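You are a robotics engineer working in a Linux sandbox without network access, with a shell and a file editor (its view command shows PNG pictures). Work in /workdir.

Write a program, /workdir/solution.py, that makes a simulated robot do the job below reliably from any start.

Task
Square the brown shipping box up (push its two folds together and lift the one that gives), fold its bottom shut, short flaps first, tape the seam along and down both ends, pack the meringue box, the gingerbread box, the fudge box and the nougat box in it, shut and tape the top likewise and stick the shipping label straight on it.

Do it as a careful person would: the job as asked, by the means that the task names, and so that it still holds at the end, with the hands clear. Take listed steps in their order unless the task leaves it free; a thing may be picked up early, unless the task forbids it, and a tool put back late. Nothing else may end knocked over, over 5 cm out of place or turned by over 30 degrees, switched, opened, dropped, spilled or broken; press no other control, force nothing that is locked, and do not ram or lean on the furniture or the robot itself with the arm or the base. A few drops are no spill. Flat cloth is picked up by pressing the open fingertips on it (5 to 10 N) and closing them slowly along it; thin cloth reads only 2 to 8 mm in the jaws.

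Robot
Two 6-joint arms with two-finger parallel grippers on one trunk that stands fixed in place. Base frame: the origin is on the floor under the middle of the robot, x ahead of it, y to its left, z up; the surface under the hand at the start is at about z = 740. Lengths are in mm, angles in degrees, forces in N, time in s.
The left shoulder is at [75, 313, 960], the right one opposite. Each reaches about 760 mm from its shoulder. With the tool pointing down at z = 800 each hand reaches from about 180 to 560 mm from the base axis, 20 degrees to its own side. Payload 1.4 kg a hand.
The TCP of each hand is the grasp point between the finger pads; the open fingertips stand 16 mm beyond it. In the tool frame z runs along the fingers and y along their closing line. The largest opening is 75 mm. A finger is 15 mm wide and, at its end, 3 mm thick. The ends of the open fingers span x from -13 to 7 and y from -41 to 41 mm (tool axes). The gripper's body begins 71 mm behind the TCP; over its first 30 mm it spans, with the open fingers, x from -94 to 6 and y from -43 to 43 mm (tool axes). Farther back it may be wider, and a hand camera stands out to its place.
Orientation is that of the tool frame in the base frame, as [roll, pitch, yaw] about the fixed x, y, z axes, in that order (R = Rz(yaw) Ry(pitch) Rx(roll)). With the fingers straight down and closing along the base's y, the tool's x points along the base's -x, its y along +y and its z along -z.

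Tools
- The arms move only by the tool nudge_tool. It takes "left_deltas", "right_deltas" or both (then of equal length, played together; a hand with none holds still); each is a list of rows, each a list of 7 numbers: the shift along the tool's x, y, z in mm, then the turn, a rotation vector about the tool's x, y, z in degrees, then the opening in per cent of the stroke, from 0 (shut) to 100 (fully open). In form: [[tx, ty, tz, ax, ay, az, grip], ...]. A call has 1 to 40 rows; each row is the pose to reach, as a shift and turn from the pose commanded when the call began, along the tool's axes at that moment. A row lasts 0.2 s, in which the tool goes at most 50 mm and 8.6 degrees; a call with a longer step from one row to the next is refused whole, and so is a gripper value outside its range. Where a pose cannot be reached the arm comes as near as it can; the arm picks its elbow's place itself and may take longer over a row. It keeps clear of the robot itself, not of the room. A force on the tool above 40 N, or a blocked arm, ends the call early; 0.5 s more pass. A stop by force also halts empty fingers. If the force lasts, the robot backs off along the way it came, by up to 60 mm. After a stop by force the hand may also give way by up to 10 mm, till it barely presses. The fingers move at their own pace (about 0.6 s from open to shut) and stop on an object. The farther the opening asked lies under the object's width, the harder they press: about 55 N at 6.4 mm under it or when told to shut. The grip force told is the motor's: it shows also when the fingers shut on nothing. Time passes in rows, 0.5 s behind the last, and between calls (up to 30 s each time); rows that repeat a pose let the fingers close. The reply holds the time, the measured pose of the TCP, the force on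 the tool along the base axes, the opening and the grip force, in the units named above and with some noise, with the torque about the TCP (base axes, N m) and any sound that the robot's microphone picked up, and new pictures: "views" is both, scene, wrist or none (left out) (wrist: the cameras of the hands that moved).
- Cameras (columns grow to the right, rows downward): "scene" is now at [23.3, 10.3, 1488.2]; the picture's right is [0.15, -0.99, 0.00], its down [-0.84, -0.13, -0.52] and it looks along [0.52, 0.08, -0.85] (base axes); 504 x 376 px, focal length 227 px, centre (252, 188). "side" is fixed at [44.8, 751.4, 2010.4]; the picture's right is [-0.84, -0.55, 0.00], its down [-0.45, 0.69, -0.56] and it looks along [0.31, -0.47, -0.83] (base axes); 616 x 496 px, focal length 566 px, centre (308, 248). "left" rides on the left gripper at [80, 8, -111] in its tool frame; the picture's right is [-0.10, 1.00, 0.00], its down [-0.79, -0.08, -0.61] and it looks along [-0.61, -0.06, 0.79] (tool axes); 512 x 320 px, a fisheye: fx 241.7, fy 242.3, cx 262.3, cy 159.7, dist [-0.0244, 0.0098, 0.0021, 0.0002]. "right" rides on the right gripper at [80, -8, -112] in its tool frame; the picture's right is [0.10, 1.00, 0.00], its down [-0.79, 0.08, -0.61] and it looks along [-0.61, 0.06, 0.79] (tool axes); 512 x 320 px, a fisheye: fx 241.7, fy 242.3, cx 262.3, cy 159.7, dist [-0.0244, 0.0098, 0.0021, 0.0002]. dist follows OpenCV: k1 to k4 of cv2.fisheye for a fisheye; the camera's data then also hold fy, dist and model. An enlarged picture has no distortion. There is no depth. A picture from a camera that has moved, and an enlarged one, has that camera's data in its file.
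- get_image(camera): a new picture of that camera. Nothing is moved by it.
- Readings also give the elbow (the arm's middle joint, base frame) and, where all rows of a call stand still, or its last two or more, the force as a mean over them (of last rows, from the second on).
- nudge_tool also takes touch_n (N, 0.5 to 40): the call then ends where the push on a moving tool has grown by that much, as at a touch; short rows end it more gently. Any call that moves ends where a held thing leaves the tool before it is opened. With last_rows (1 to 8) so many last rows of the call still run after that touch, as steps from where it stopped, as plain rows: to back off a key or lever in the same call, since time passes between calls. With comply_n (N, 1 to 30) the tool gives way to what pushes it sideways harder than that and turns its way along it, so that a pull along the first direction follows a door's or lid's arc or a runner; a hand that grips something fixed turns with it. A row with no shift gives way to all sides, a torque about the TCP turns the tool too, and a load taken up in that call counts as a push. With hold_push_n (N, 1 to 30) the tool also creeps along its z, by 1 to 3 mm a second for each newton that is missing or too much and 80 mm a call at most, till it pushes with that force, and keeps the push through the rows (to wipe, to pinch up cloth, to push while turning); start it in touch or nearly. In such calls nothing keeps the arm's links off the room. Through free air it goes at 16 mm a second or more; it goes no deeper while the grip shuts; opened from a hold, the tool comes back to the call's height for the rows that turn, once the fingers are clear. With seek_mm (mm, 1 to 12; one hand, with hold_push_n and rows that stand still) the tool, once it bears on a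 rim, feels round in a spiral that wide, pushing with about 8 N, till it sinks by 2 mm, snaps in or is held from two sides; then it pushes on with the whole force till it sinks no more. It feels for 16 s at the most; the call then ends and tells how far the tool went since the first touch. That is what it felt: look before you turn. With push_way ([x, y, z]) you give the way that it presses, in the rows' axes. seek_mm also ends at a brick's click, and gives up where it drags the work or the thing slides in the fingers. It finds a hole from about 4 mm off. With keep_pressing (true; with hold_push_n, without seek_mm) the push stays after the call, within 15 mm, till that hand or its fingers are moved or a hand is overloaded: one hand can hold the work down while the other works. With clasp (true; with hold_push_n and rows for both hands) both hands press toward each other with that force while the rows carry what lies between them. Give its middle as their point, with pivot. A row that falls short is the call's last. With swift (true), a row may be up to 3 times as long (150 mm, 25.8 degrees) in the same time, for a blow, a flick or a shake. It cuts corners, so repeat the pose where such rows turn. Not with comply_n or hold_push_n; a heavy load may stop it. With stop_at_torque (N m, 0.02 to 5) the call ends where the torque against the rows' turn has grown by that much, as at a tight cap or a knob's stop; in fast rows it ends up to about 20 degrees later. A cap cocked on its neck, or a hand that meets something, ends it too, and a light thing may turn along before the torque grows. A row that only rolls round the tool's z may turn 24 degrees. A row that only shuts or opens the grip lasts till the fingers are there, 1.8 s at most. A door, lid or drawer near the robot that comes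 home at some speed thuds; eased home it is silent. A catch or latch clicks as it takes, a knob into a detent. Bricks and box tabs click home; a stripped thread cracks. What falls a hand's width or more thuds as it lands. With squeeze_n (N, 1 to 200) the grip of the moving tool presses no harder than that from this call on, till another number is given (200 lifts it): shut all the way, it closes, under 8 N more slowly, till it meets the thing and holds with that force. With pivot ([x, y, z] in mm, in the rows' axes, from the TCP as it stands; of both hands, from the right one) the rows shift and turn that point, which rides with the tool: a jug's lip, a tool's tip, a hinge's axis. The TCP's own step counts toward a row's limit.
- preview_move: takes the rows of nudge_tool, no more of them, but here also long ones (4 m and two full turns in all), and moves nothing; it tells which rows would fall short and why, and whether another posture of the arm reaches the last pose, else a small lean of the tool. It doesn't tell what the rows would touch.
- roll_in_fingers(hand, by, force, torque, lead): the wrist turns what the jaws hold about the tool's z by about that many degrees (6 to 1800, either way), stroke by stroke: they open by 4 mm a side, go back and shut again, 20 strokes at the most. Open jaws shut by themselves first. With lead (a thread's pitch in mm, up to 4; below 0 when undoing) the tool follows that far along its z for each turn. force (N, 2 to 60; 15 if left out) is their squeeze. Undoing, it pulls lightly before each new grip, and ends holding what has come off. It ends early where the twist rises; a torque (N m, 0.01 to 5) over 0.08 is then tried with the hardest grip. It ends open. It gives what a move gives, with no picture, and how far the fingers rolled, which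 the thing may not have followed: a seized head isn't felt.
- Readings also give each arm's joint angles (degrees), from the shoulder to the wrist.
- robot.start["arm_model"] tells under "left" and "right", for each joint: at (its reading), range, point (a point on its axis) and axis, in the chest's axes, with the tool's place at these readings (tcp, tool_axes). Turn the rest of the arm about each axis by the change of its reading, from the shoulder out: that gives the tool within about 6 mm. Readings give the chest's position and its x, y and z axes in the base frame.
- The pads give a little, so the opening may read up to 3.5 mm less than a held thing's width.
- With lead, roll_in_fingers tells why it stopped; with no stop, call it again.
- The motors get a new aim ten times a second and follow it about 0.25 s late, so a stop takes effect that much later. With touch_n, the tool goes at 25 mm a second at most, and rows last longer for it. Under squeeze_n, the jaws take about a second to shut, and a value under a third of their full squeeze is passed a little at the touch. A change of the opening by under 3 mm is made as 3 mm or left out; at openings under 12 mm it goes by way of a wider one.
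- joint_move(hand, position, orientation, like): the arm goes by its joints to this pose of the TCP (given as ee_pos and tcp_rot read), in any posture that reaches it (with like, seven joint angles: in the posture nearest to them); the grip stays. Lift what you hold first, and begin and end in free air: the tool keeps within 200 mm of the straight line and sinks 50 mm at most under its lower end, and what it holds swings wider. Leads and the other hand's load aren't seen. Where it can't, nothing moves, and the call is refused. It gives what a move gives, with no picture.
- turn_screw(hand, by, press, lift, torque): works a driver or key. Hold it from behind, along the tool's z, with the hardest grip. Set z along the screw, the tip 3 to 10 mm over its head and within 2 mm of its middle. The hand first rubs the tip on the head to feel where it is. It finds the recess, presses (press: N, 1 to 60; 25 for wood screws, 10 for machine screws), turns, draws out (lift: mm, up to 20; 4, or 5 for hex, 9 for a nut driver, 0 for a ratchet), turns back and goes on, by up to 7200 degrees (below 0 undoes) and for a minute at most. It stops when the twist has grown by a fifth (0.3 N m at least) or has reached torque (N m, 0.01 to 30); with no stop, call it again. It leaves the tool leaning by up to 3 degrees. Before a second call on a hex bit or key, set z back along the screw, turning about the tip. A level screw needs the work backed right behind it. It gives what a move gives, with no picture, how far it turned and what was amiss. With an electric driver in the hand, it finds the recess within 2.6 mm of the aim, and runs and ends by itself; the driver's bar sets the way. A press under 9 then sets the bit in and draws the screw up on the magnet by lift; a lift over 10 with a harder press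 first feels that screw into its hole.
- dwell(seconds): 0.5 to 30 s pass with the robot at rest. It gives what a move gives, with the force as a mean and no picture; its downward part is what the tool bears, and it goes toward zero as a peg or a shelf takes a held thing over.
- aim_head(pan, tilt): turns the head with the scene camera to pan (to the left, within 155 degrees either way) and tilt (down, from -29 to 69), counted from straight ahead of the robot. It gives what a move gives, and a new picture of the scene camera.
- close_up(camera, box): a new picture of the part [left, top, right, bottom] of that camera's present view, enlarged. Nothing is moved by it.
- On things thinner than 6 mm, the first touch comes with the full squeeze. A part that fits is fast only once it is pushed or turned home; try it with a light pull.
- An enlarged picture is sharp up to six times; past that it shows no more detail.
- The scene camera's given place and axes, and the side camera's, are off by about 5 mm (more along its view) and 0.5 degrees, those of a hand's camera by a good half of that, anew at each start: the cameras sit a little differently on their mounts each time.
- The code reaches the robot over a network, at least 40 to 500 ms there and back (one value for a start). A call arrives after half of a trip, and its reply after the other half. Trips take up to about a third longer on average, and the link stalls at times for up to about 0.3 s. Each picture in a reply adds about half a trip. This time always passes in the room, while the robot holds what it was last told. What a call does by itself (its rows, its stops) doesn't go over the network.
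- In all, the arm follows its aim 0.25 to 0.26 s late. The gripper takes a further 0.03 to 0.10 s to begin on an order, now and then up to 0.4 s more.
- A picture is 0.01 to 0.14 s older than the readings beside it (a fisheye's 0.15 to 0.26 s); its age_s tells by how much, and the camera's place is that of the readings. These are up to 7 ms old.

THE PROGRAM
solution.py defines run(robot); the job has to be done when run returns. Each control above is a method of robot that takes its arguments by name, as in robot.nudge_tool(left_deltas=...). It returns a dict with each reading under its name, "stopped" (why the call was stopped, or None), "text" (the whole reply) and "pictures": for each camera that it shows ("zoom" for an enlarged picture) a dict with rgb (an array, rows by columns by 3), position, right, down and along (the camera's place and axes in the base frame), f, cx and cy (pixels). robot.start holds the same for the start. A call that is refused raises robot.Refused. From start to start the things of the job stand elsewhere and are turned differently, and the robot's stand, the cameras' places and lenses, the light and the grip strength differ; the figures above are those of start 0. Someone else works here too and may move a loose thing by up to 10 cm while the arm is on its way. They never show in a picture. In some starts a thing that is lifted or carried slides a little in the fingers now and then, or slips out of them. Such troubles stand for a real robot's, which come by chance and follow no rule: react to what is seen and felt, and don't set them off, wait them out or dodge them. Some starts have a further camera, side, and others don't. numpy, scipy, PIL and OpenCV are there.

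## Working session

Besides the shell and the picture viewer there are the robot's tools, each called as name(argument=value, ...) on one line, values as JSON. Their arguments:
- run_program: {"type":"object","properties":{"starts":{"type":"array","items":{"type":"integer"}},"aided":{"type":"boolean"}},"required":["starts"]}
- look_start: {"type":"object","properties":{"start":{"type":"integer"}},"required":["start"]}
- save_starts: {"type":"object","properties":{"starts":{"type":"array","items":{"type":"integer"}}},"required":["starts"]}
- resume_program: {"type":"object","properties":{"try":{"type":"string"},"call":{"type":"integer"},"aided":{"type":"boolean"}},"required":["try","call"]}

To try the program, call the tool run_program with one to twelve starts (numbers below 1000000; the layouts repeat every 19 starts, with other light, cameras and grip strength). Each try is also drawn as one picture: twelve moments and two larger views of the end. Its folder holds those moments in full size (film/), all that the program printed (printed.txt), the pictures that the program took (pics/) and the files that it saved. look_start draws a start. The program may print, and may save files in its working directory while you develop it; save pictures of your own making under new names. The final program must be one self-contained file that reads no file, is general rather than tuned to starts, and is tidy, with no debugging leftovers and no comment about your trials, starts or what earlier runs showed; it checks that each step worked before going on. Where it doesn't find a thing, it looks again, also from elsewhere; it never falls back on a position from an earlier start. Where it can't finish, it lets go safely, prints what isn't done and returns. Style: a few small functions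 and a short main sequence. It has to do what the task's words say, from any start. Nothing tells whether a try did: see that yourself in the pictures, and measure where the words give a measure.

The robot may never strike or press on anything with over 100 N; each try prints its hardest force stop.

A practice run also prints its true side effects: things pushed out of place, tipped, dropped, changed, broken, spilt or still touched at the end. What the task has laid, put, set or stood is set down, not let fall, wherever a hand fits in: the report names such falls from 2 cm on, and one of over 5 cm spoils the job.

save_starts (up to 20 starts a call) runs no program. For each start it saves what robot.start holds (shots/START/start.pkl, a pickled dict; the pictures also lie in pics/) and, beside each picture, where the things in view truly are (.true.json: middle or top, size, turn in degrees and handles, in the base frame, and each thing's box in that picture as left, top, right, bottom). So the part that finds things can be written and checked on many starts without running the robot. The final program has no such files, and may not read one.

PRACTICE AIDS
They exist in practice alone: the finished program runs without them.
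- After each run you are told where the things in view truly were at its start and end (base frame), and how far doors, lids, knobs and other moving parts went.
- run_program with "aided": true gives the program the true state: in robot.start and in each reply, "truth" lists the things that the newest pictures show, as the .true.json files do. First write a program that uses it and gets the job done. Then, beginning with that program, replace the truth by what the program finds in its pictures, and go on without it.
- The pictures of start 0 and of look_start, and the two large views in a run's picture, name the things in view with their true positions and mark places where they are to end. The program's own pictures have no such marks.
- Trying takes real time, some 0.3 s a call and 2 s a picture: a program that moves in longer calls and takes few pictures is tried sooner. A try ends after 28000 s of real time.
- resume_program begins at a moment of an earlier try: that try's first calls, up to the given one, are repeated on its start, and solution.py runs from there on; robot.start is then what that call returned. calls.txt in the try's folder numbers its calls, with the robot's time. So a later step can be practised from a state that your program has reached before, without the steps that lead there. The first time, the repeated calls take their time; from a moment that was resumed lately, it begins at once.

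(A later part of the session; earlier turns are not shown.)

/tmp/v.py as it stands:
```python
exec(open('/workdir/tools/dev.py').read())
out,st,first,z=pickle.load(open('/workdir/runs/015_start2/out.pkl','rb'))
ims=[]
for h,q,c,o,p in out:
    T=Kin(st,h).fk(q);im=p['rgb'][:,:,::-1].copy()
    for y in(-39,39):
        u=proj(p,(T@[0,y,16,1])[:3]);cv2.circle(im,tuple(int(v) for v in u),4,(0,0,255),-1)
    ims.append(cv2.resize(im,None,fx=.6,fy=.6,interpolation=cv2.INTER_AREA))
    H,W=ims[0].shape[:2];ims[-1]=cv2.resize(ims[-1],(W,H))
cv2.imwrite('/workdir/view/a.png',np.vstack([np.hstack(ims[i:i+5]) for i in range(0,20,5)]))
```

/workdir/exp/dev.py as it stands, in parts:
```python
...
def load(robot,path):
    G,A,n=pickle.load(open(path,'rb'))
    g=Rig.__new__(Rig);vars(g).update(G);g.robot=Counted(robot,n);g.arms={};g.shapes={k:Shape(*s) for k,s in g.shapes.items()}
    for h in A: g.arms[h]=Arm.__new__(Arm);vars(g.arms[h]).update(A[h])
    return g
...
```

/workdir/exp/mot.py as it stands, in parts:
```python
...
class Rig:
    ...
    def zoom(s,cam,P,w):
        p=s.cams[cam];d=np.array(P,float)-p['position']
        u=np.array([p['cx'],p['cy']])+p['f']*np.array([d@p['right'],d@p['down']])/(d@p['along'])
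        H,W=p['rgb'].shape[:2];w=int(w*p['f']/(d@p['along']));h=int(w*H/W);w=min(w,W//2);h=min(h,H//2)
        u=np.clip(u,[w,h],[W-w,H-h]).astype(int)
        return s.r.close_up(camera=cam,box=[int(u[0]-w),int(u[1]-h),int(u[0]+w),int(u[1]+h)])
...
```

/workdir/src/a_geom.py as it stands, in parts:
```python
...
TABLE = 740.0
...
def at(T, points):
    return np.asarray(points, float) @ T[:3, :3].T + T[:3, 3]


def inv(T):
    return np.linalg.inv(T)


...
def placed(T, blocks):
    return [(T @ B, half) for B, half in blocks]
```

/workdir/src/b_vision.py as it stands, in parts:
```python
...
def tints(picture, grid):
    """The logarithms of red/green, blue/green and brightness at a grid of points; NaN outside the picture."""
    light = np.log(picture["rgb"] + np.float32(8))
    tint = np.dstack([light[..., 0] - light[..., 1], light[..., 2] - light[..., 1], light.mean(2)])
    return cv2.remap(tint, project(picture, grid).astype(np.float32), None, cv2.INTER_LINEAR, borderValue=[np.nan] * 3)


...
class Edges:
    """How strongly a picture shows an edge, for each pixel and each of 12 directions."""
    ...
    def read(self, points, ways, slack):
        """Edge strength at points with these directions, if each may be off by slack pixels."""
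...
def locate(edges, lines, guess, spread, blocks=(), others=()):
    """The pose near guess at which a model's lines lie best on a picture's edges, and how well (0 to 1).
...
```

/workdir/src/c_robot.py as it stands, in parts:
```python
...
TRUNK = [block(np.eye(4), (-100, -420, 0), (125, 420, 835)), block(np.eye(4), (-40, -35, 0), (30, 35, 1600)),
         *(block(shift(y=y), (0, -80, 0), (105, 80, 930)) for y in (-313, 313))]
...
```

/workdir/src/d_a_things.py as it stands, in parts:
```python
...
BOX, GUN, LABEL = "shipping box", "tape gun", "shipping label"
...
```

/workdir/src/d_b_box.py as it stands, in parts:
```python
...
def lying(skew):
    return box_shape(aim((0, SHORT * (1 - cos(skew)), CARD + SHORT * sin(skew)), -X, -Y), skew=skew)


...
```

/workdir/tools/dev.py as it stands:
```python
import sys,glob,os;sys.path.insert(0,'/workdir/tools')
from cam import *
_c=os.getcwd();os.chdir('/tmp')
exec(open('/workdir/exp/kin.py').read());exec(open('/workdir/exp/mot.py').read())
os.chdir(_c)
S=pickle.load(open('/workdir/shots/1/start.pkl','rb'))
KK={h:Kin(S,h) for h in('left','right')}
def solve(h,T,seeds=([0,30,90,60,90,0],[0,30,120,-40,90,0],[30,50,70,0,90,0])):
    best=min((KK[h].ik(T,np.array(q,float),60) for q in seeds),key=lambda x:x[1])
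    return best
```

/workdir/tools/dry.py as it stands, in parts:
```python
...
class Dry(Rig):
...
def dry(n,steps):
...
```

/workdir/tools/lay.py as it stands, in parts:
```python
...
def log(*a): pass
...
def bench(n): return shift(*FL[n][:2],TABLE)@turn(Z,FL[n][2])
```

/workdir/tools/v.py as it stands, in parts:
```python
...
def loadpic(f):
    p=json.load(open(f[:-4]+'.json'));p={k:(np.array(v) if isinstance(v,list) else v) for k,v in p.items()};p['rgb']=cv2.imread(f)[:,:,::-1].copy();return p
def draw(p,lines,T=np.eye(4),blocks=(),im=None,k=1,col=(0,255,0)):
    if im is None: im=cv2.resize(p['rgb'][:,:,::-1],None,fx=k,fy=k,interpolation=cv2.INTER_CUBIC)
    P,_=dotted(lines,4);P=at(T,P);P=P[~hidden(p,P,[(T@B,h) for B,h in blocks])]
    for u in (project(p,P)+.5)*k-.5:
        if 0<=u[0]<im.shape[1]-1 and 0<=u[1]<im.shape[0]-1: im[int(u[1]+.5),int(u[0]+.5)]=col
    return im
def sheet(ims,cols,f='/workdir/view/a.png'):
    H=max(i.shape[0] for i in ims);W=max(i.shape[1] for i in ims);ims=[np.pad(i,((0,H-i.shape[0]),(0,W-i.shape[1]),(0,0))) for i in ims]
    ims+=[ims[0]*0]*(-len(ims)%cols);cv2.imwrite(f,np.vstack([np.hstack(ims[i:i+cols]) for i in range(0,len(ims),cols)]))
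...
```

View /workdir/view/a.png

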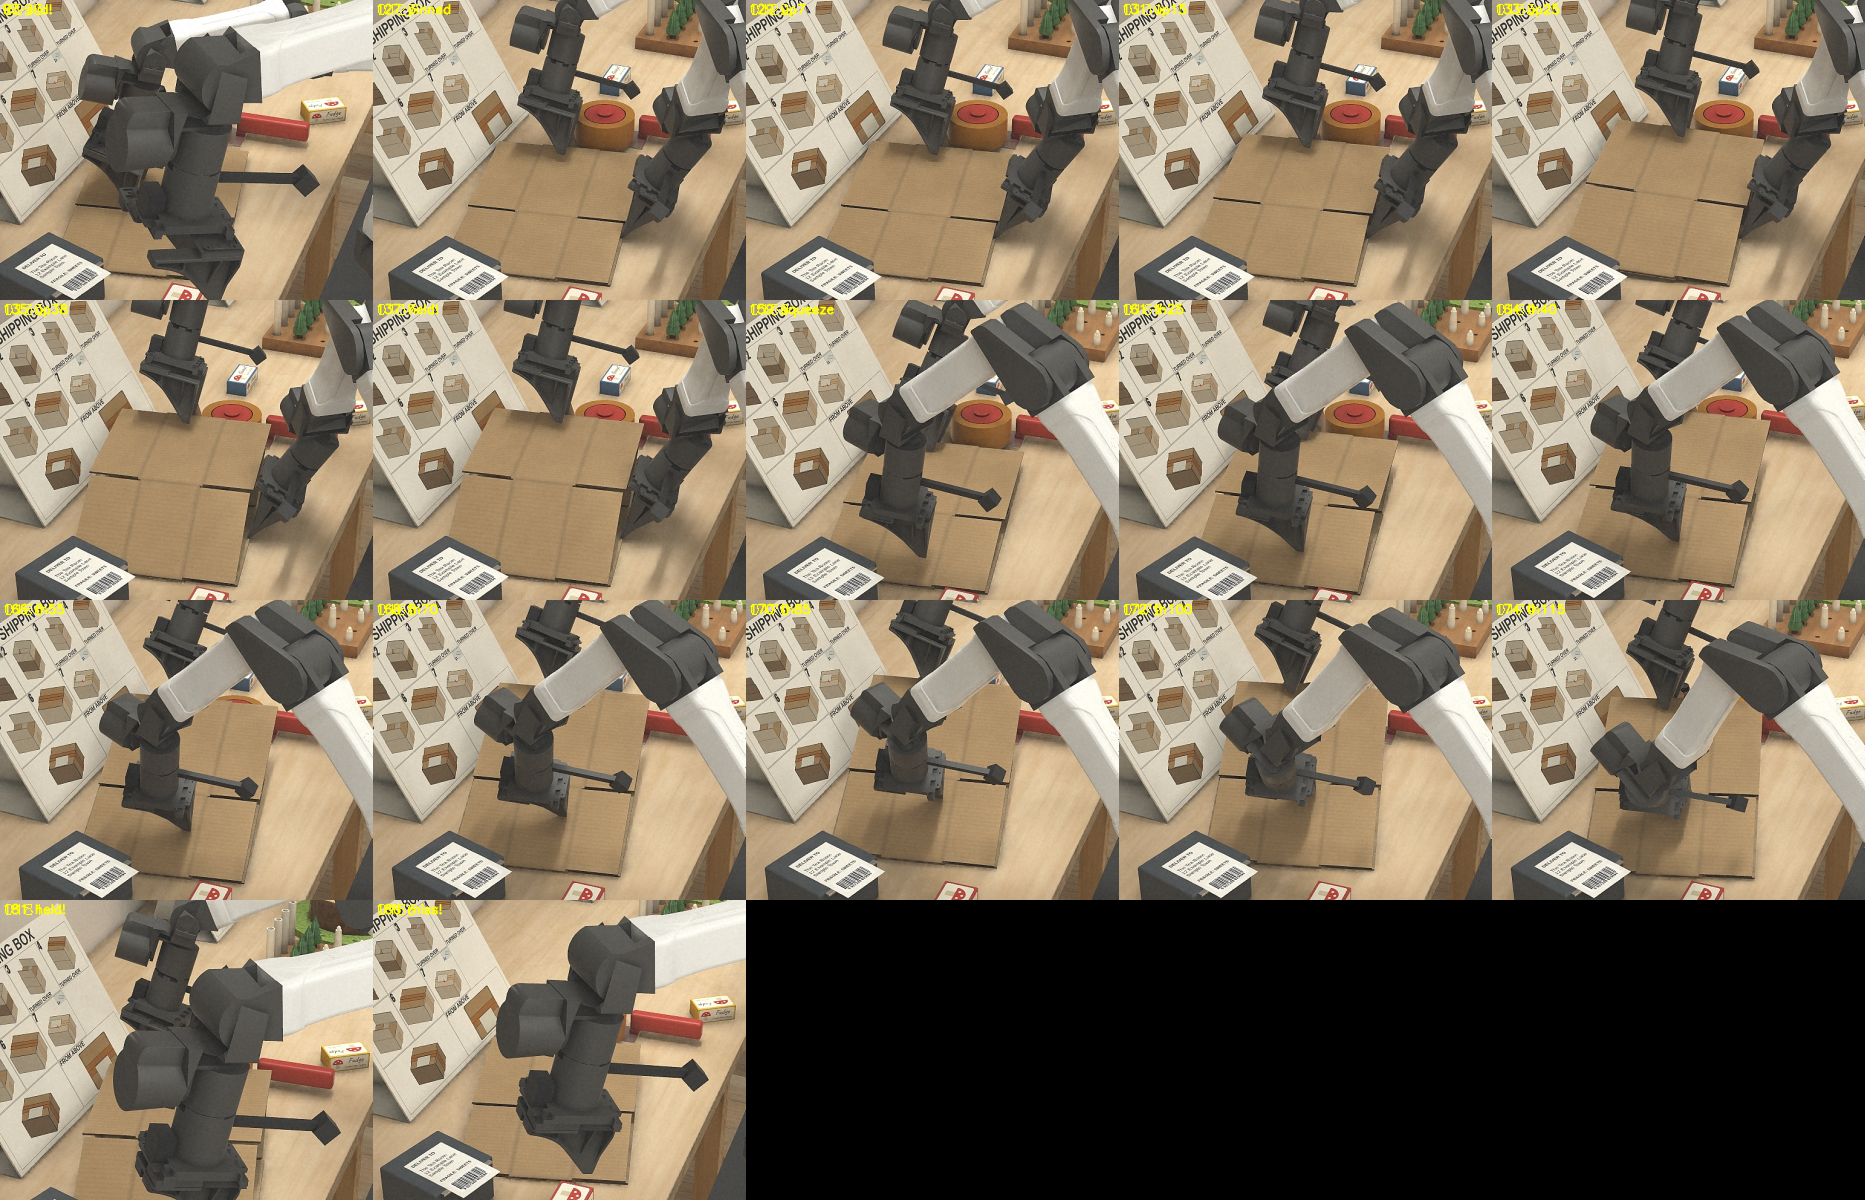

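```bash
cd /workdir; python3 - <<'E'
import json,glob
for f in glob.glob('shots/14/pics/*scene*.true.json'):
    for t in json.load(open(f)):
        if 'shipping box' in t.get('name',''): print(t)
E
cat tools/lay.py; cat tools/v.py; ls runs/090_start14 runs/090_start14/pics | head -40; cat runs/090_start7/log.txt | cut -c1-200 | tail -42; cat runs/090_start10/log.txt
```

```text
exec(open('/workdir/tools/v.py').read())
def log(*a): pass
FL={0:(466,5,-29),1:(478,100,0),2:(366,55,7),3:(444,-25,11),4:(378,-50,0),5:(374,-71,28),6:(359,-114,-29),7:(514,104,-13),8:(426,-157,13),9:(438,53,-34),10:(271,66,8),11:(428,50,0),12:(447,-40,16),13:(347,32,-1),14:(466,-9,17),15:(428,50,0),16:(486,-31,-4),17:(469,-58,16),18:(378,50,0)}
def truth(n):
    T={}
    for f in glob.glob(f'/workdir/shots/{n}/pics/*.true.json'):
        d=json.load(open(f))
        for t in (d if isinstance(d,list) else d['things']): T[t['name']]=t
    return T
START=pickle.load(open('/workdir/shots/1/start.pkl','rb'))
ARM={h:Arm(START,h) for h in HANDS}
def bench(n): return shift(*FL[n][:2],TABLE)@turn(Z,FL[n][2])
import glob,pickle,sys,time,json,os
for f in sorted(glob.glob('/workdir/src/[a-y]_*.py')): exec(compile(open(f).read(),f,'exec'))
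np.set_printoptions(precision=1,suppress=True,linewidth=200)
def loadpic(f):
    p=json.load(open(f[:-4]+'.json'));p={k:(np.array(v) if isinstance(v,list) else v) for k,v in p.items()};p['rgb']=cv2.imread(f)[:,:,::-1].copy();return p
def draw(p,lines,T=np.eye(4),blocks=(),im=None,k=1,col=(0,255,0)):
    if im is None: im=cv2.resize(p['rgb'][:,:,::-1],None,fx=k,fy=k,interpolation=cv2.INTER_CUBIC)
    P,_=dotted(lines,4);P=at(T,P);P=P[~hidden(p,P,[(T@B,h) for B,h in blocks])]
    for u in (project(p,P)+.5)*k-.5:
        if 0<=u[0]<im.shape[1]-1 and 0<=u[1]<im.shape[0]-1: im[int(u[1]+.5),int(u[0]+.5)]=col
    return im
def sheet(ims,cols,f='/workdir/view/a.png'):
    H=max(i.shape[0] for i in ims);W=max(i.shape[1] for i in ims);ims=[np.pad(i,((0,H-i.shape[0]),(0,W-i.shape[1]),(0,0))) for i in ims]
    ims+=[ims[0]*0]*(-len(ims)%cols);cv2.imwrite(f,np.vstack([np.hstack(ims[i:i+cols]) for i in range(0,len(ims),cols)]))
def things(r): return {t['name'].replace('brown shipping box','').strip():t for t in r.get('truth',[])}
runs/090_start14:
calls.txt
ck
film
film.png
log.txt
pics
printed.txt
s
solution.py

runs/090_start14/pics:
000_left.json
000_left.png
000_right.json
000_right.png
000_scene.json
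000_scene.png
000_side.json
000_side.png
005_scene.json
005_scene.png
006_zoom.json
006_zoom.png
007_zoom.json
007_zoom.png
008_zoom.json
008_zoom.png
010_zoom.json
010_zoom.png
011_zoom.json
011_zoom.png
012_zoom.json
012_zoom.png
013_zoom.json
013_zoom.png
014_zoom.json
014_zoom.png
015_zoom.json
015_zoom.png
room [ 0. 15.] -12.856705755539242 9 6
easiest 0 left 0.0
confirm shipping box [0.3 0.2 0. ] 0.1 0.58
touch {'left': np.float64(9.5)}
#30 slid! | bw=178 lw=2 rw=2 | in [491.0, 196.0, 823.0] -102.0 | tips [534.3 116.4 755.4] [ 256.5 -498.7 1006.4] | F [ 3 -2  2] [ 1 -1 -1]
search 3 [513.8 113.7 740. ] -12.7 0.5
easiest 0 [60, 5] 0.0
easiest 3 [-40, 78, 24] 0.7
confirm shipping box [0.8 0.8 0. ] 0.1 0.45
touch {'left': np.float64(-1.2), 'right': np.float64(-1.2)}
at [ 2.6  1.2 -5.9]
touch {'left': np.float64(0.8)}
sunk 7.171812948080515
bear {'left': array([-3.2, -0.9, -2.4])}
bear {'right': array([-1.7, 11.9,  0.8])}
#65 pinned | bw=178 lw=2 rw=2 | in [502.0, 195.0, 824.0] -102.0 | tips [407.4 198.8 741.4] [434.6 -35.8 746.5] | F [ 2 -1 12] [ -9 -10   5]
#67 up7 | bw=176 lw=4 rw=4 | in [502.0, 198.0, 824.0] -101.0 | tips [407.1 200.7 741.4] [436.2 -33.1 752.7] | F [ 1  0 12] [-1 -5 -6]
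#69 up15 | bw=168 lw=12 rw=12 | in [502.0, 198.0, 824.0] -101.0 | tips [407.2 201.  741.5] [436.3 -31.2 772.7] | F [ 1  0 11] [ 0 -5 -6]
#71 up25 | bw=160 lw=20 rw=20 | in [502.0, 198.0, 824.0] -101.0 | tips [407.2 201.  741.5] [437.8 -25.2 794.7] | F [ 1 -1 13] [ 1 -5 -6]
#73 up38 | bw=147 lw=33 rw=33 | in [502.0, 199.0, 823.0] -101.0 | tips [407.5 201.9 741.8] [441.3  -9.4 827.6] | F [ 2  0 12] [ 0 -5 -4]
#75 held! | bw=146 lw=34 rw=34 | in [502.0, 199.0, 823.0] -101.0 | tips [406.6 201.7 741. ] [441.7  -8.1 829.4] | F [ 1  0 12] [-1 -4 -4]
search 12 [527.2 117.9 740. ] -11.4 0.5
easiest 10 [-38, 70] 16.8
easiest 4 [-15, 78, 24] 0.7
confirm shipping box [-0.3  0.6  0. ] 0.2 0.51
touch {'left': np.float64(9.2)}
bear {'left': array([-3.9, -3.3, -4.3]), 'right': array([2. , 3.7, 7.1])}
#97 squeeze | bw=166 lw=14 rw=14 | in [502.0, 199.0, 823.0] -101.0 | tips [524.4 310.4 743.4] [481.5 -41.8 783. ] | F [8 6 2] [-7 -7 -1]
#99 th25 | bw=159 lw=21 rw=21 | in [496.0, 192.0, 824.0] -101.0 | tips [518.3 304.3 745.5] [478.9 -44.1 801.8] | F [-3  4 -5] [-1 -4 -3]
search 25 [516.8 104.6 740. ] -11.7 0.4
#102 th40 | bw=146 lw=34 rw=34 | in [491.0, 173.0, 826.0] -101.0 | tips [512.6 287.6 748. ] [476.5 -46.7 833.4] | F [-5  4 -4] [-2 -5 -4]
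#104 th55 | bw=130 lw=50 rw=50 | in [486.0, 147.0, 827.0] -100.0 | tips [507.1 261.3 749.7] [478.6 -47.2 865.3] | F [3 6 2] [-2 -5 -2]
#106 th70 | bw=112 lw=68 rw=68 | in [484.0, 108.0, 829.0] -100.0 | tips [502.5 225.5 752.1] [484.4 -45.8 892.8] | F [0 6 2] [-2 -3  0]
#108 th85 | bw=91 lw=89 rw=89 | in [477.0, 58.0, 830.0] -98.0 | tips [492.2 178.2 751.7] [491.1 -42.4 908.6] | F [1 5 3] [-1 -4  2]
#110 th100 | bw=68 lw=112 rw=112 | in [471.0, 44.0, 832.0] -99.0 | tips [490.  166.1 755.8] [493.9   6.3 905.9] | F [-9  0  2] [-10  -7   0]
#112 th115 | bw=50 lw=130 rw=130 | in [464.0, 31.0, 831.0] -100.0 | tips [490.3 167.6 754.9] [498.2  38.5 886.9] | F [-9 -1  3] [-12  -8   1]
#119 held! | bw=45 lw=135 rw=135 | in [477.0, 62.0, 823.0] -101.0 | tips [257.3 482.3 997.9] [509.9  76.4 856.2] | F [2 2 3] [5 2 6]
search 72 [490.5 -16.9 740. ] -9.6 0.4
MISS square_up the box doesn't stay square
GAVE UP
== None withdraw call 122 t=232 15:36
#123 miss! |  | in [447.0, 7.0, 823.0] -99.0 | tips [257.  482.  997.9] [ 257.4 -498.3 1004. ] | F [2 1 1] [ 5 -3  3]
== 0 look_round call 0 t=0 15:31
search 3 [361.4  -1.7 740. ] 7.6 0.11
search 3 [314.3 -82.2 740. ] 0.0 0.3
MISS look_round the lying box can't be made out
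GAVE UP
== None withdraw call 6 t=5 15:31Traceback (most recent call last):
  File "<stdin>", line 4, in <module>
AttributeError: 'str' object has no attribute 'get'
```

```bash
cd /workdir; ls runs/090_start10/pics runs/090_start7/pics | tail -30; cat > /tmp/t1.py <<'E'
exec(open('/workdir/tools/lay.py').read())
fs=sorted(glob.glob('runs/090_start10/pics/*zoom.png'))
ims=[]
for f in fs[:2]:
    p=loadpic(f);ims.append(draw(p,lying(3).lines,bench(10),lying(3).solids+placed(inv(bench(10)),TRUNK[:1]),k=1))
    e=Edges(p)
    print(locate(e,lying(3).lines,bench(10),(20,20,0,0,0,6),lying(3).solids,TRUNK[:1]))
p=loadpic(sorted(glob.glob('runs/090_start7/pics/*zoom.png'))[-2]);ims.append(p['rgb'][:,:,::-1])
sheet(ims,3)
E
python3 /tmp/t1.py
```

```text
093_zoom.json
093_zoom.png
099_zoom.json
099_zoom.png
107_zoom.json
107_zoom.png
119_zoom.json
119_zoom.png
122_zoom.json
122_zoom.png
123_zoom.json
123_zoom.png
125_zoom.json
125_zoom.png
127_zoom.json
127_zoom.png
129_zoom.json
129_zoom.png
132_zoom.json
132_zoom.png
134_zoom.json
134_zoom.png
136_zoom.json
136_zoom.png
145_zoom.json
145_zoom.png
148_zoom.json
148_zoom.png
149_zoom.json
149_zoom.png
(array([[  1. ,  -0.1,   0. , 270.1],
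       [  0.1,   1. ,   0. ,  66.5],
       [  0. ,   0. ,   1. , 740. ],
       [  0. ,   0. ,   0. ,   1. ]]), np.float32(0.23613624))
(array([[  1. ,  -0.1,   0. , 270.8],
       [  0.1,   1. ,   0. ,  66.7],
       [  0. ,   0. ,   1. , 740. ],
       [  0. ,   0. ,   0. ,   1. ]]), np.float32(0.28266612))
```

View /workdir/view/a.png

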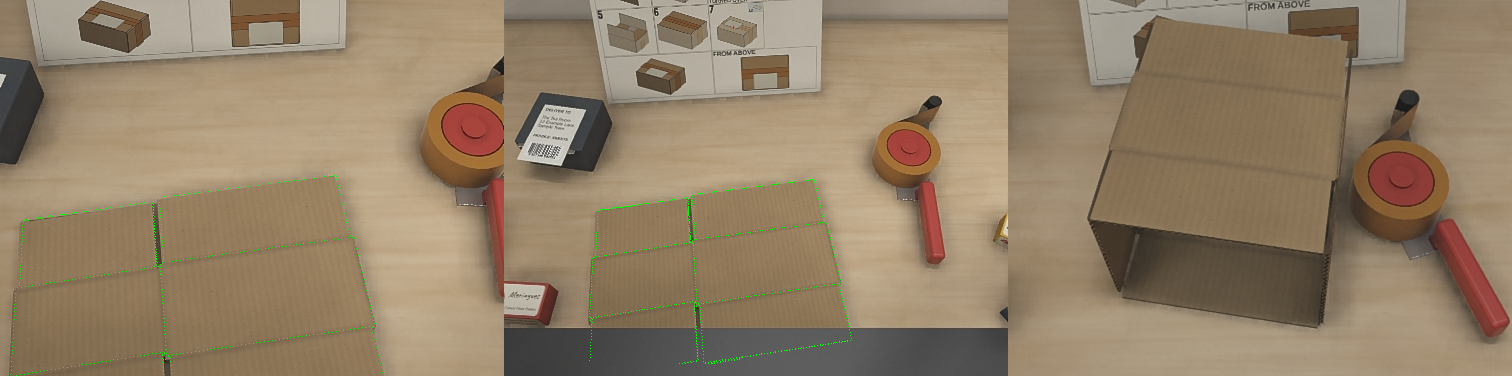

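```bash
cd /workdir; cat > /tmp/t2.py <<'E'
exec(open('/workdir/tools/lay.py').read())
np.set_printoptions(precision=2)
p=loadpic(sorted(glob.glob('runs/090_start10/pics/*zoom.png'))[1])
d=np.array([p['right'],p['down'],p['along']]).T@np.array([0,(328-p['cy'])/p['f'],1]);print('occl',p['position']+d*(740-p['position'][2])/d[2],p['position'])
ims=[]
for n in range(19):
    p=loadpic(glob.glob(f'shots/{n}/pics/*scene.png')[0])
    B=bench(n)
    g=np.stack(np.meshgrid(np.arange(130, 850, 2.0), np.arange(-800, 800, 2.0), TABLE), -1)[:, :, 0]
    usual=np.nanmedian(tints(p,g[100:-100:5,60:260:5]),(0,1))
    G=at(B,np.stack(np.meshgrid(np.arange(-60,110,5.),np.arange(-170,170,5.),12),-1)[:,:,0])
    c=tints(p,G).reshape(-1,3)
    print(n,usual,np.nanmedian(c,0),np.nanmedian(c,0)-usual)
    light=np.log(cv2.GaussianBlur(p['rgb'].astype(np.float32),(0,0),1)+8);w=light[...,0]-light[...,2]-(usual[0]-usual[1])
    ims.append(cv2.applyColorMap(np.clip(w*400+100,0,255).astype(np.uint8),cv2.COLORMAP_JET)[60:,60:-60])
sheet(ims,5)
E
python3 /tmp/t2.py
```

```text
occl [186.04   0.28 740.  ] [  28.1    0.1 1492.7]
0 [ 0.13 -0.17  5.17] [ 0.18 -0.27  5.15] [ 0.05 -0.1  -0.01]
1 [ 0.15 -0.21  4.81] [ 0.19 -0.28  4.73] [ 0.03 -0.07 -0.08]
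2 [ 0.13 -0.23  5.01] [ 0.18 -0.31  4.94] [ 0.05 -0.08 -0.07]
3 [ 0.11 -0.2   4.92] [ 0.15 -0.28  4.82] [ 0.04 -0.08 -0.1 ]
4 [ 0.11 -0.17  5.06] [ 0.16 -0.25  4.98] [ 0.05 -0.08 -0.08]
5 [ 0.1  -0.18  4.94] [ 0.14 -0.26  4.78] [ 0.04 -0.08 -0.16]
6 [ 0.13 -0.18  4.97] [ 0.17 -0.25  4.91] [ 0.04 -0.07 -0.06]
7 [ 0.12 -0.19  4.94] [ 0.16 -0.27  4.75] [ 0.04 -0.08 -0.19]
8 [ 0.27 -0.3   4.81] [ 0.31 -0.37  4.8 ] [ 0.04 -0.07 -0.01]
9 [ 0.1  -0.15  5.01] [ 0.14 -0.23  4.91] [ 0.04 -0.07 -0.1 ]
10 [ 0.12 -0.2   5.02] [ 0.17 -0.28  4.89] [ 0.05 -0.08 -0.13]
11 [ 0.16 -0.19  5.19] [ 0.2  -0.27  5.05] [ 0.04 -0.07 -0.14]
12 [ 0.19 -0.24  4.79] [ 0.24 -0.32  4.7 ] [ 0.05 -0.08 -0.09]
13 [ 0.15 -0.23  4.97] [ 0.2  -0.31  4.9 ] [ 0.05 -0.08 -0.07]
14 [ 0.09 -0.17  5.06] [ 0.09 -0.16  4.87] [ 0.    0.01 -0.19]
15 [ 0.17 -0.25  4.89] [ 0.21 -0.32  4.77] [ 0.04 -0.07 -0.12]
16 [ 0.19 -0.24  4.99] [ 0.24 -0.32  4.96] [ 0.05 -0.08 -0.03]
17 [ 0.12 -0.15  4.99] [ 0.16 -0.22  4.96] [ 0.04 -0.07 -0.04]
18 [ 0.16 -0.25  4.87] [ 0.21 -0.33  4.82] [ 0.04 -0.08 -0.05]
```

View /workdir/view/a.png

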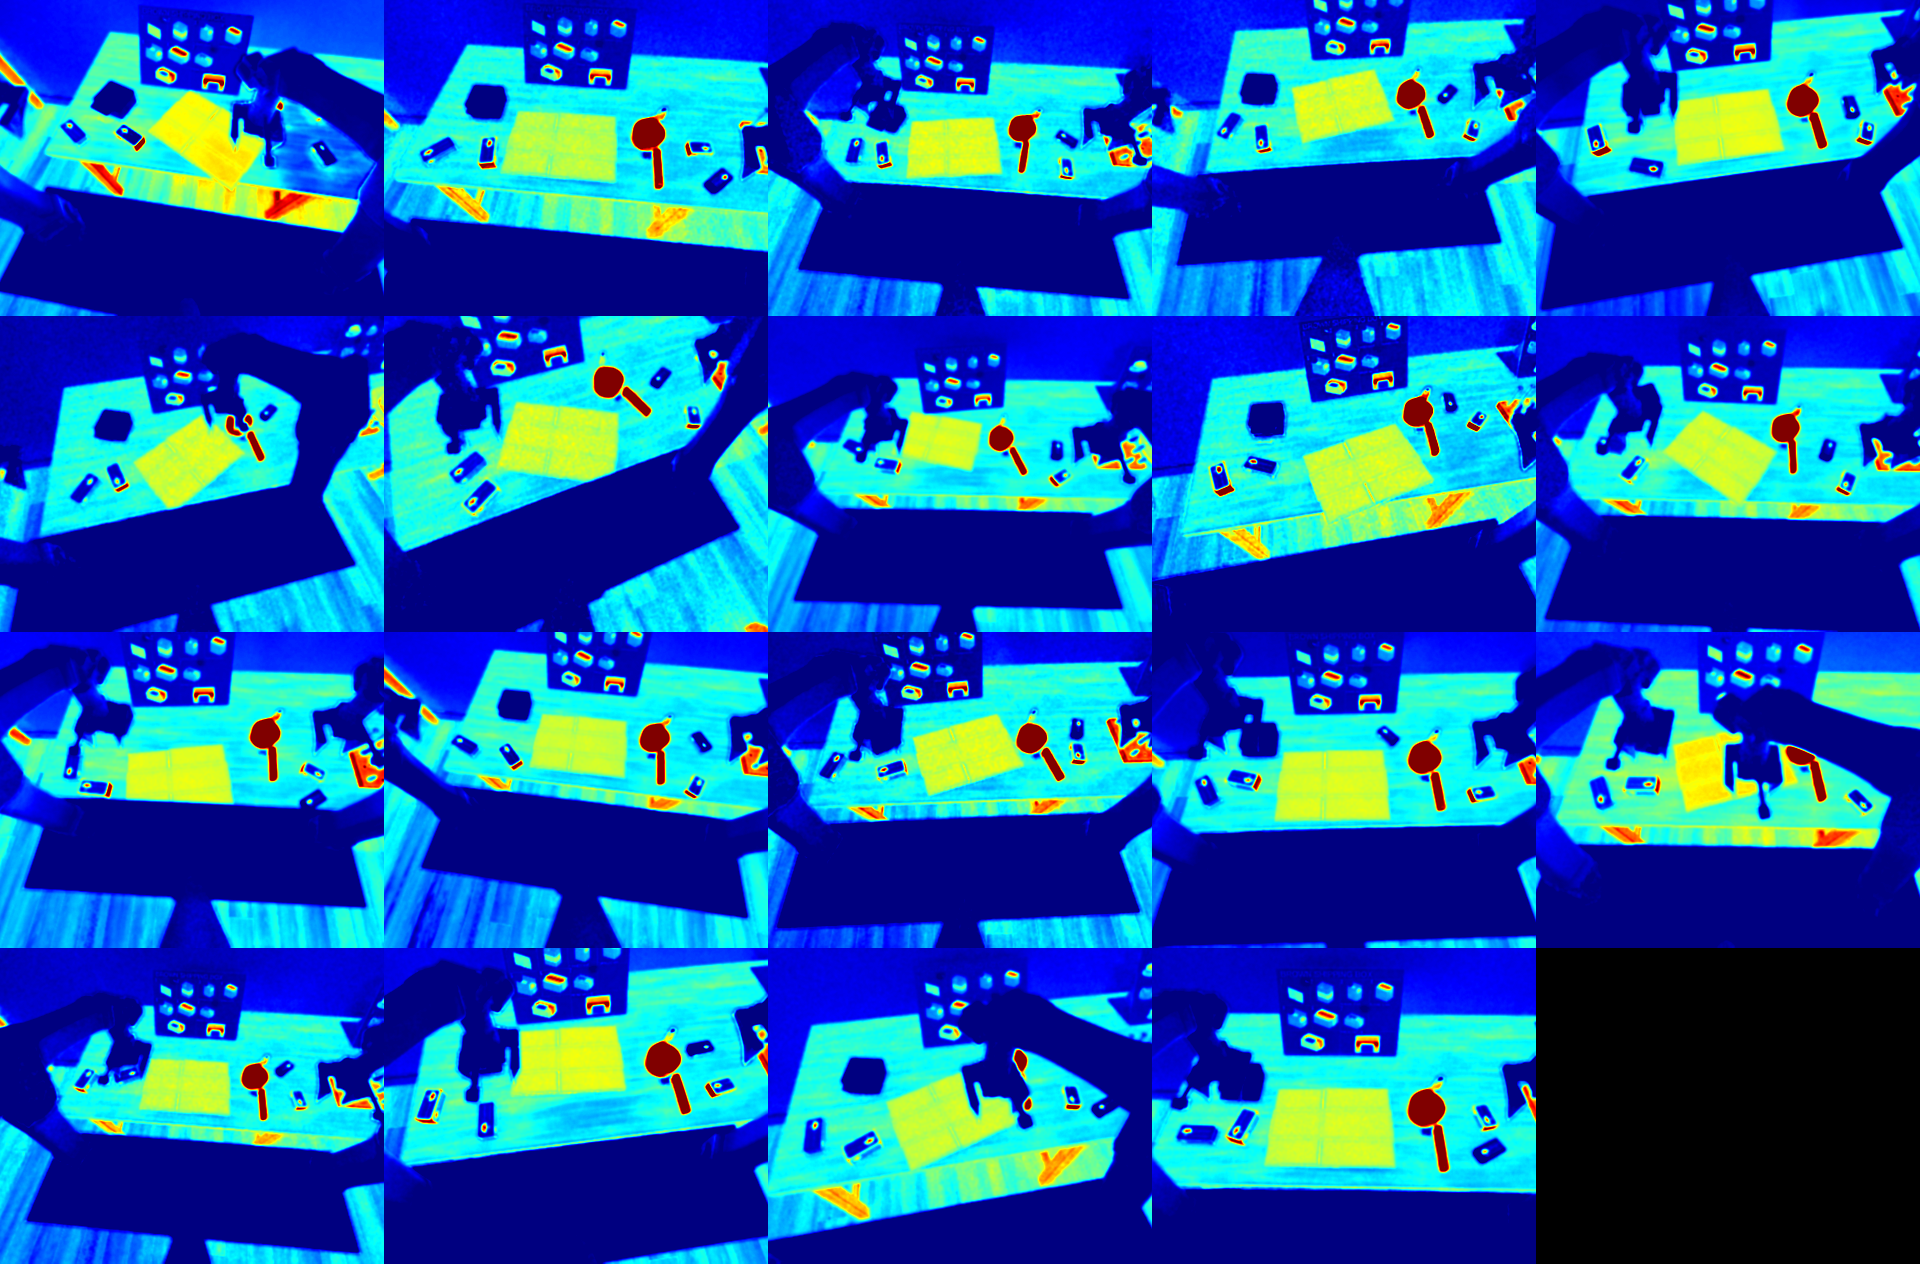

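```bash
cd /workdir; cat tools/dry.py; cat > /tmp/t3.py <<'E'
exec(open('/workdir/tools/lay.py').read())
E

```

```text
exec(open('/workdir/tools/lay.py').read())
import collections,inspect,os
GUNS={6:(389,-410,18),7:(387,-248,20),8:(486,-410,-6),9:(413,-232,-4),12:(420,-330,0),17:(505,-290,0)}
for n in range(114,124):
    s,r,z,w,q=pickle.load(open(f'/workdir/runs/085_start{n}/out.pkl','rb'))
    if n%19 in GUNS:
        G=locate(Edges(z[2]),SHAPES[GUN].lines,spot(z[2],SHAPES[GUN])[0][0],(8,8,0,0,0,8),SHAPES[GUN].solids)[0];GUNS[n%19]=(*G[:2,3],heading(G[:3,0]))
EASEL=670
def layout(n):
    T=truth(n);L={}
    for k in SWEETS: L[k]=shift(*T[k]['centre'][:2],TABLE)@turn(Z,T[k]['yaw'])
    L[LABEL]=shift(*T[LABEL]['centre'])@turn(Z,T[LABEL]['yaw']+90)
    g=GUNS.get(n) or (*T['red tape gun']['handles'][0][:2],T['red tape gun']['yaw'])
    L[GUN]=shift(*g[:2],TABLE+29)@turn(Z,g[2]);return L
def dev(*a): pass
def unreach(*a): pass
def check(*a): pass
def confirm(*a): pass
def find(rig,name): return rig.places[name]
def find_lying(rig,skews):
    if skews==SKEWS: return rig.places[BOX],(90 if rig.erected else 3)
    if skews[0]==25: rig.erected=True
    return rig.places[BOX],skews[0]
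def find_box(rig,upper,lower,flaps=()):
    S=rig.places[BOX]@shift(z=TABLE+(LID if lower==SHUT else BRIM)-rig.places[BOX][2,3])
    return rig.remember(BOX,S,None,[box_room(upper)]),upper
def see_gun(rig,side): return rig.pose(side)@inv(rig.arms[side].grasp)
def tape_gaps(*a): return 0
def label_shows(rig,g,s): return g,0.7
class Dry(Rig):
    def __init__(s,n):
        s.robot=type('R',(),{'start':START});Rig.__init__(s,s.robot);s.erected=False;s.worst={};s.step='';s.notes=[]
        for a in s.arms.values(): a.read=a.goal=a.told=PARKED.copy()
        for k,T in layout(n).items(): s.remember(k,T,SHAPES[k])
        s.remember(BOX,bench(n),lying(3))
    def rest(s,*a): pass
    def settle(s,*a): pass
    def bear(s,p,f): s.move(p);return dict.fromkeys(p,np.eye(4))
    def touch(s,p): s.move(p);return dict.fromkeys(p,1)
    def grip(s,o,squeeze=0):
        for h,v in o.items(): s.arms[h].grip=v/.75
    def bad(s,k,v,lim):
        if v<lim:
            f=[f for f in inspect.stack(0) if 'src/' in f.filename and 'c_robot' not in f.filename][0]
            key=(s.step,k)
            if v<s.worst.get(key,(99,))[0]: s.worst[key]=(v,f'{f.function}:{f.lineno}')
    def play(s,commands,**o):
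        for i in range(len(next(iter(commands.values())))):
            for h in commands: s.arms[h].read=QS[h].pop(0)
            B={h:a.balls(a.read) for h,a in s.arms.items()}
            for h in commands:
                a=s.arms[h];b=B[h]
                for k,bl in s.rooms.items():
                    if k not in(BOX,a.thing,s.target) or 0: s.bad(h[0]+'-'+k[:3],clearance(b,bl),6)
                s.bad(h[0]+'-easel',clearance(b,[block(shift(EASEL,0,TABLE)@turn(Y,30),(0,-450,0),(300,450,300))]),0)
                s.bad(h[0]+'-trunk',clearance(b[13:],TRUNK),5)
                s.bad(h[0]+'-limit',np.minimum(a.read-a.limits[0],a.limits[1]-a.read).min(),2)
                s.bad(h[0]+'-table',(b[:,2]-b[:,3])[:len(b)-len(a.held)].min()-TABLE,-16)
            l,r=(B[h][:len(B[h])-len(s.arms[h].held)] for h in HANDS)
            s.bad('arms',(np.linalg.norm(l[:,None,:3]-r[:,:3],axis=2)-l[:,3:]-r[:,3]).min(),10)
        for h in commands: s.arms[h].told=commands[h][-1]
QS={h:[] for h in HANDS};RIG=[None]
_cmd,_solve=Arm.command,Arm.solve
def command(a,q):
    QS['left' if a is RIG[0].arms['left'] else 'right'].append(q);return _cmd(a,q)
Arm.command=command
def unreach(side,miss,*q):
    RIG[0].bad(side[0]+'-reach',-(q[1] if miss=='travel' else miss),-1)
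def log(*a):
    if a[0]=='room' and a[1].any(): RIG[0].notes.append(str(a[1:]))
    if a[0]=='easiest' and a[-1]>float(os.environ.get('E',12)): RIG[0].notes.append('%s %s %.0f'%(RIG[0].step,*a[2:]))
def dry(n,steps):
    g=RIG[0]=Dry(n)
    for i,(name,step,*a) in enumerate(STEPS):
        if i<3 or i>max(steps): continue
        g.step='%d%s'%(i,step.__name__[:6]);g.target={pack:a and a[0],stick_label:LABEL,tape:GUN,put_gun:GUN}.get(step)
        if i in steps: step(g,*a)
        else:
            if step==square_up: g.remember(BOX,g.places[BOX]@shift(y=-146),lying(90))
            elif step==pack: g.rooms.pop(a[0])
            elif step!=put_gun: g.remember(BOX,station(g,*(TAPING if step in(fold_long,tape,turn_over) else FOLDING)),None,[box_room()])
    return g
if __name__=='__main__' and len(sys.argv)>1:
    for n in eval(sys.argv[1]):
        g=dry(n,eval(sys.argv[2]) if len(sys.argv)>2 else range(30))
        print(n,'; '.join(f'{s} {k} {v:.0f} {w}' for (s,k),(v,w) in g.worst.items()),g.notes or '',flush=True)
```

```bash
cd /workdir; cat > /tmp/t3.py <<'E'
import sys;sys.argv=sys.argv[:1]
exec(open('/workdir/tools/dry.py').read())
ims=[]
for n in range(19):
    g=Dry(n);im=np.full((330,560,3),255,np.uint8)
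    def px(P): return np.c_[280-P[:,1]/2,400-P[:,0]/2].astype(np.int32)
    C=np.array([(x,y,z) for x in(-1,1) for y in(-1,1) for z in(-1,1)])
    for k,bl in g.rooms.items():
        for T,h in bl: cv2.fillConvexPoly(im,cv2.convexHull(px(at(T,C*h))),(120,170,210) if k==BOX else (60,60,200) if k==GUN else (90,90,90))
    for x in(300,435): cv2.line(im,(0,400-x//2),(560,400-x//2),(0,160,0))
    cv2.line(im,(280,0),(280,330),(0,160,0))
    cv2.putText(im,str(n),(5,25),0,.8,(0,0,0),2);ims.append(im[40:,40:-20])
sheet(ims,4)
E
python3 /tmp/t3.py
```

```text
(no output)
```

View /workdir/view/a.png

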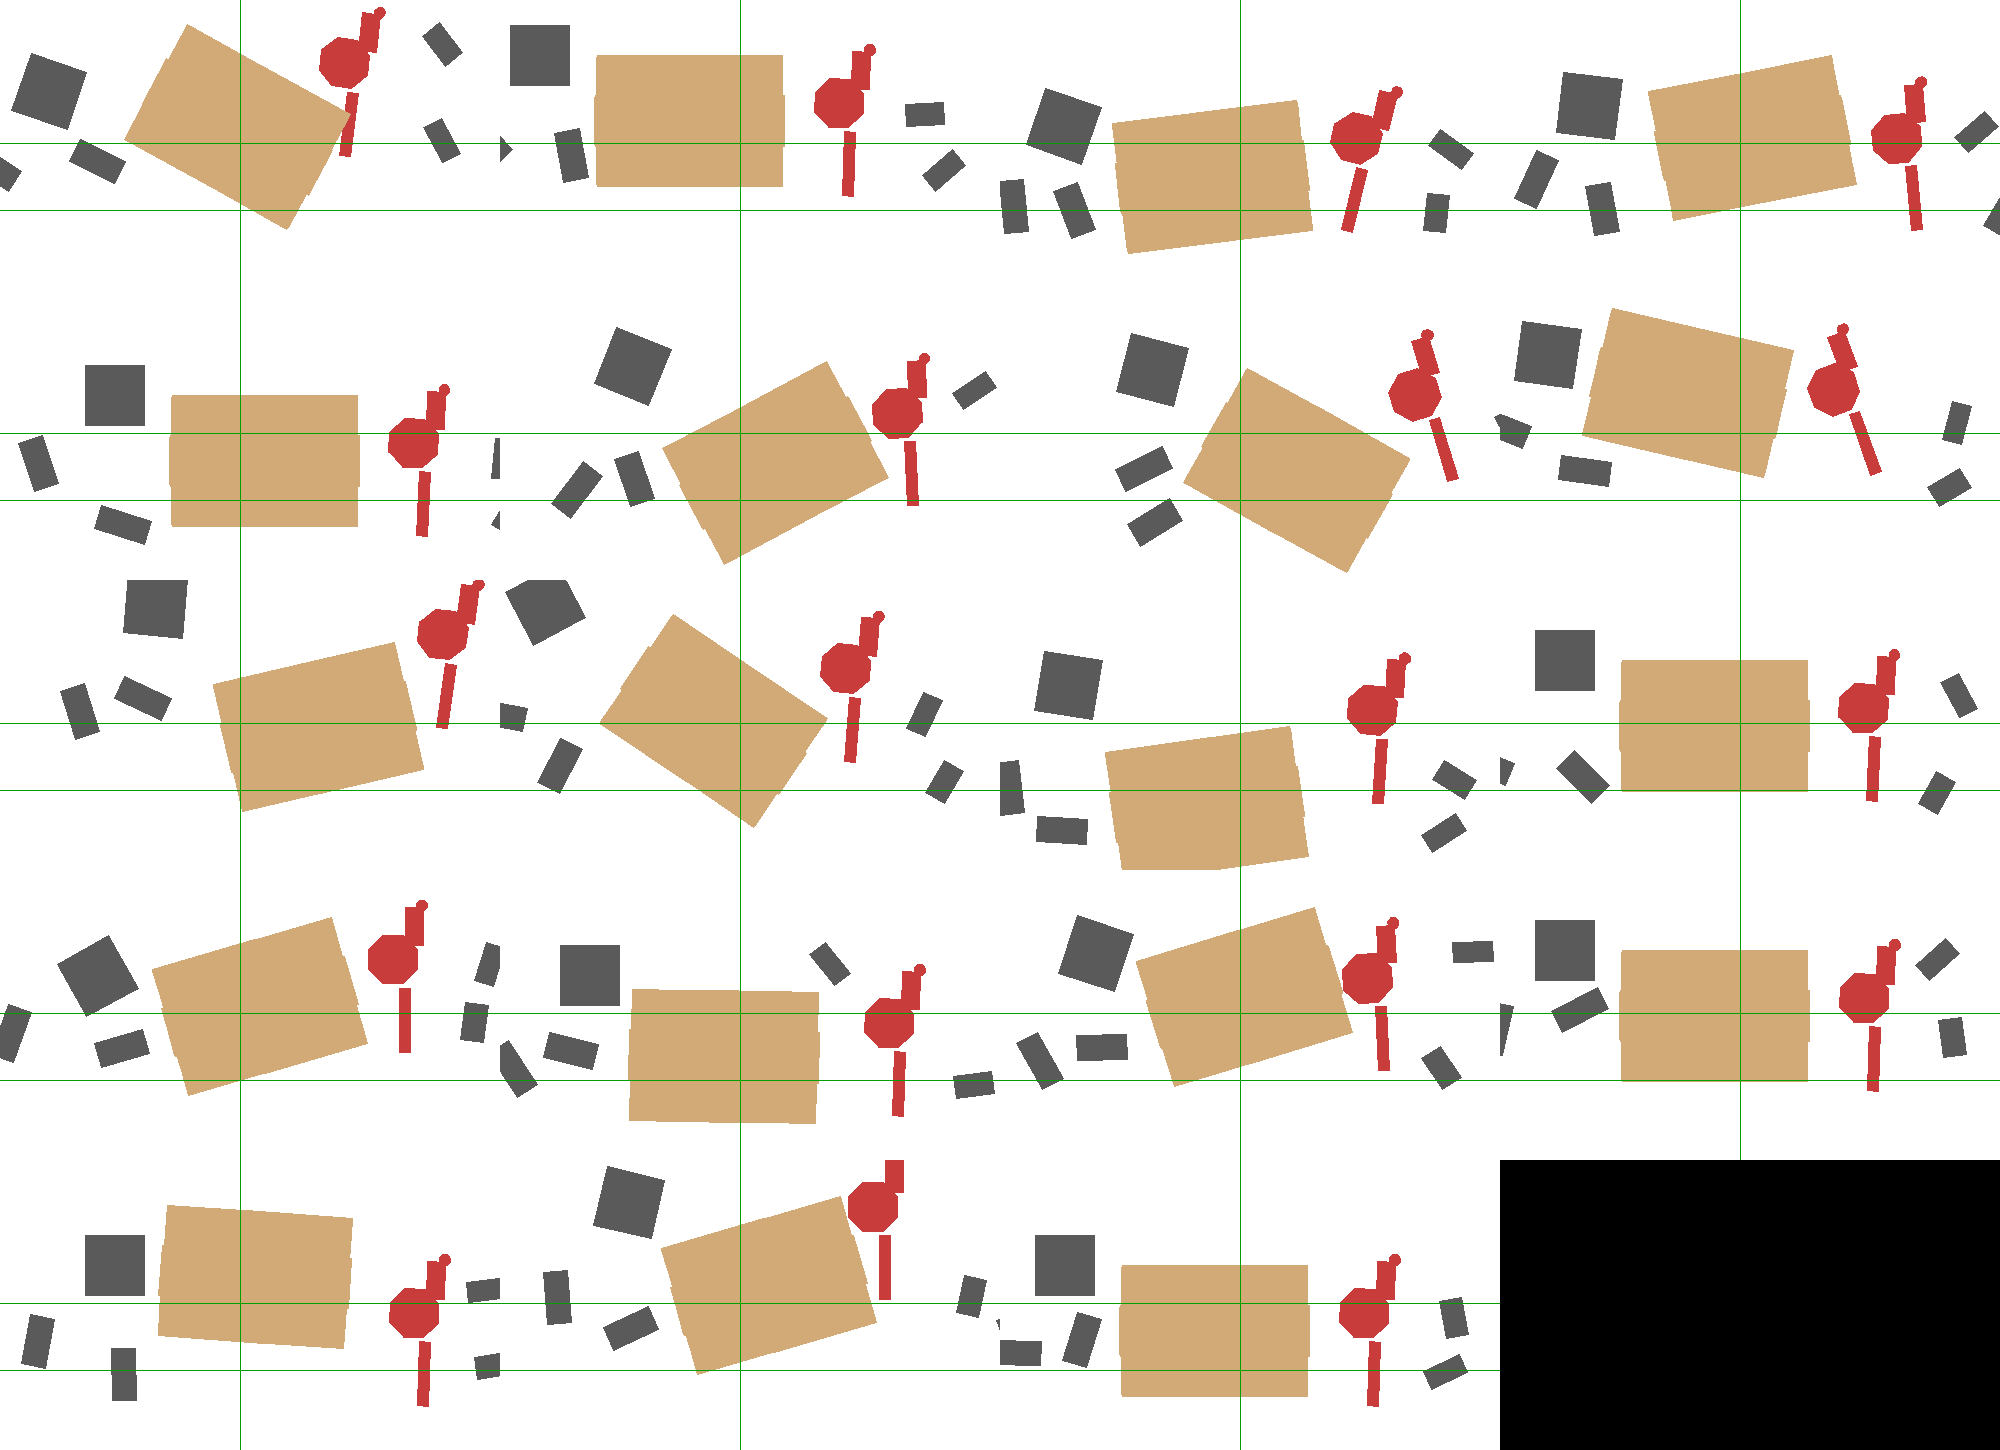

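```bash
cd /workdir; ls runs | tr '\n' ' '; cat > /tmp/t4.py <<'E'
exec(open('/workdir/tools/lay.py').read())
ims=[];raw=[]
for run in ['086_start15','086_start20','086_start39','080_start1','081_start1','083_start1','090_start7']:
    fs=sorted(glob.glob(f'runs/{run}/pics/*zoom.png'))
    sc=sorted(glob.glob(f'runs/{run}/pics/*scene.png'))
    if not sc: continue
    s=loadpic(sc[-1])
    g=np.stack(np.meshgrid(np.arange(130, 850, 2.0), np.arange(-800, 800, 2.0), TABLE), -1)[:, :, 0]
    usual=np.nanmedian(tints(s,g[100:-100:5,60:260:5]),(0,1))
    ps=[p for p in map(loadpic,fs) if abs(p['position'][2]-1490)<15 and 500<p['f']<1100]
    for p in ps[::-1][:12:4]:
        light=np.log(cv2.GaussianBlur(p['rgb'].astype(np.float32),(0,0),1.5)+8);w=light[...,0]-light[...,2]-(usual[0]-usual[1])
        ims+=[cv2.resize(x,None,fx=.6,fy=.6) for x in(p['rgb'][:,:,::-1],cv2.applyColorMap(np.clip(w*400+100,0,255).astype(np.uint8),cv2.COLORMAP_JET))]
sheet(ims,6)
E
python3 /tmp/t4.py
```

```text
002_start1 003_start1 004_start1 005_start1 006_start1 007_start1 008_start1 009_start1 010_start1 011_start1 012_start1 013_start1 013_start20 013_start39 014_start1 014_start20 015_start1 015_start2 015_start3 016_start3 017_start1 018_start1 019_start1 020_start1 021_start1 022_start1 023_start1 024_start1 025_start1 026_start1 027_start1 028_start1 029_start1 030_start1 031_start1 032_start1 033_start1 034_start1 035_start1 036_start1 037_start1 038_start1 039_start1 040_start1 041_start1 042_start1 043_start1 044_start1 045_start1 046_start1 047_start1 048_start1 049_start1 050_start1 051_start1 052_start1 053_start1 054_start1 055_start1 056_start1 057_start1 058_start1 059_start1 060_start1 061_start1 062_start1 063_start1 064_start1 065_start1 066_start1 067_start1 068_start1 069_start1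 070_start1 071_start1 072_start1 073_start1 074_start1 075_start1 076_start1 077_start1 078_start1 079_start1 080_start1 081_start1 082_start1 083_start1 084_start1 085_start114 085_start115 085_start116 085_start117 085_start118 085_start119 085_start120 085_start121 085_start122 085_start123 086_start1 086_start15 086_start2 086_start4 087_start1 087_start15 087_start2 087_start7 088_start1 088_start2 088_start4 088_start7 089_start1 089_start2 089_start4 089_start7 090_start10 090_start14 090_start2 090_start7 
```

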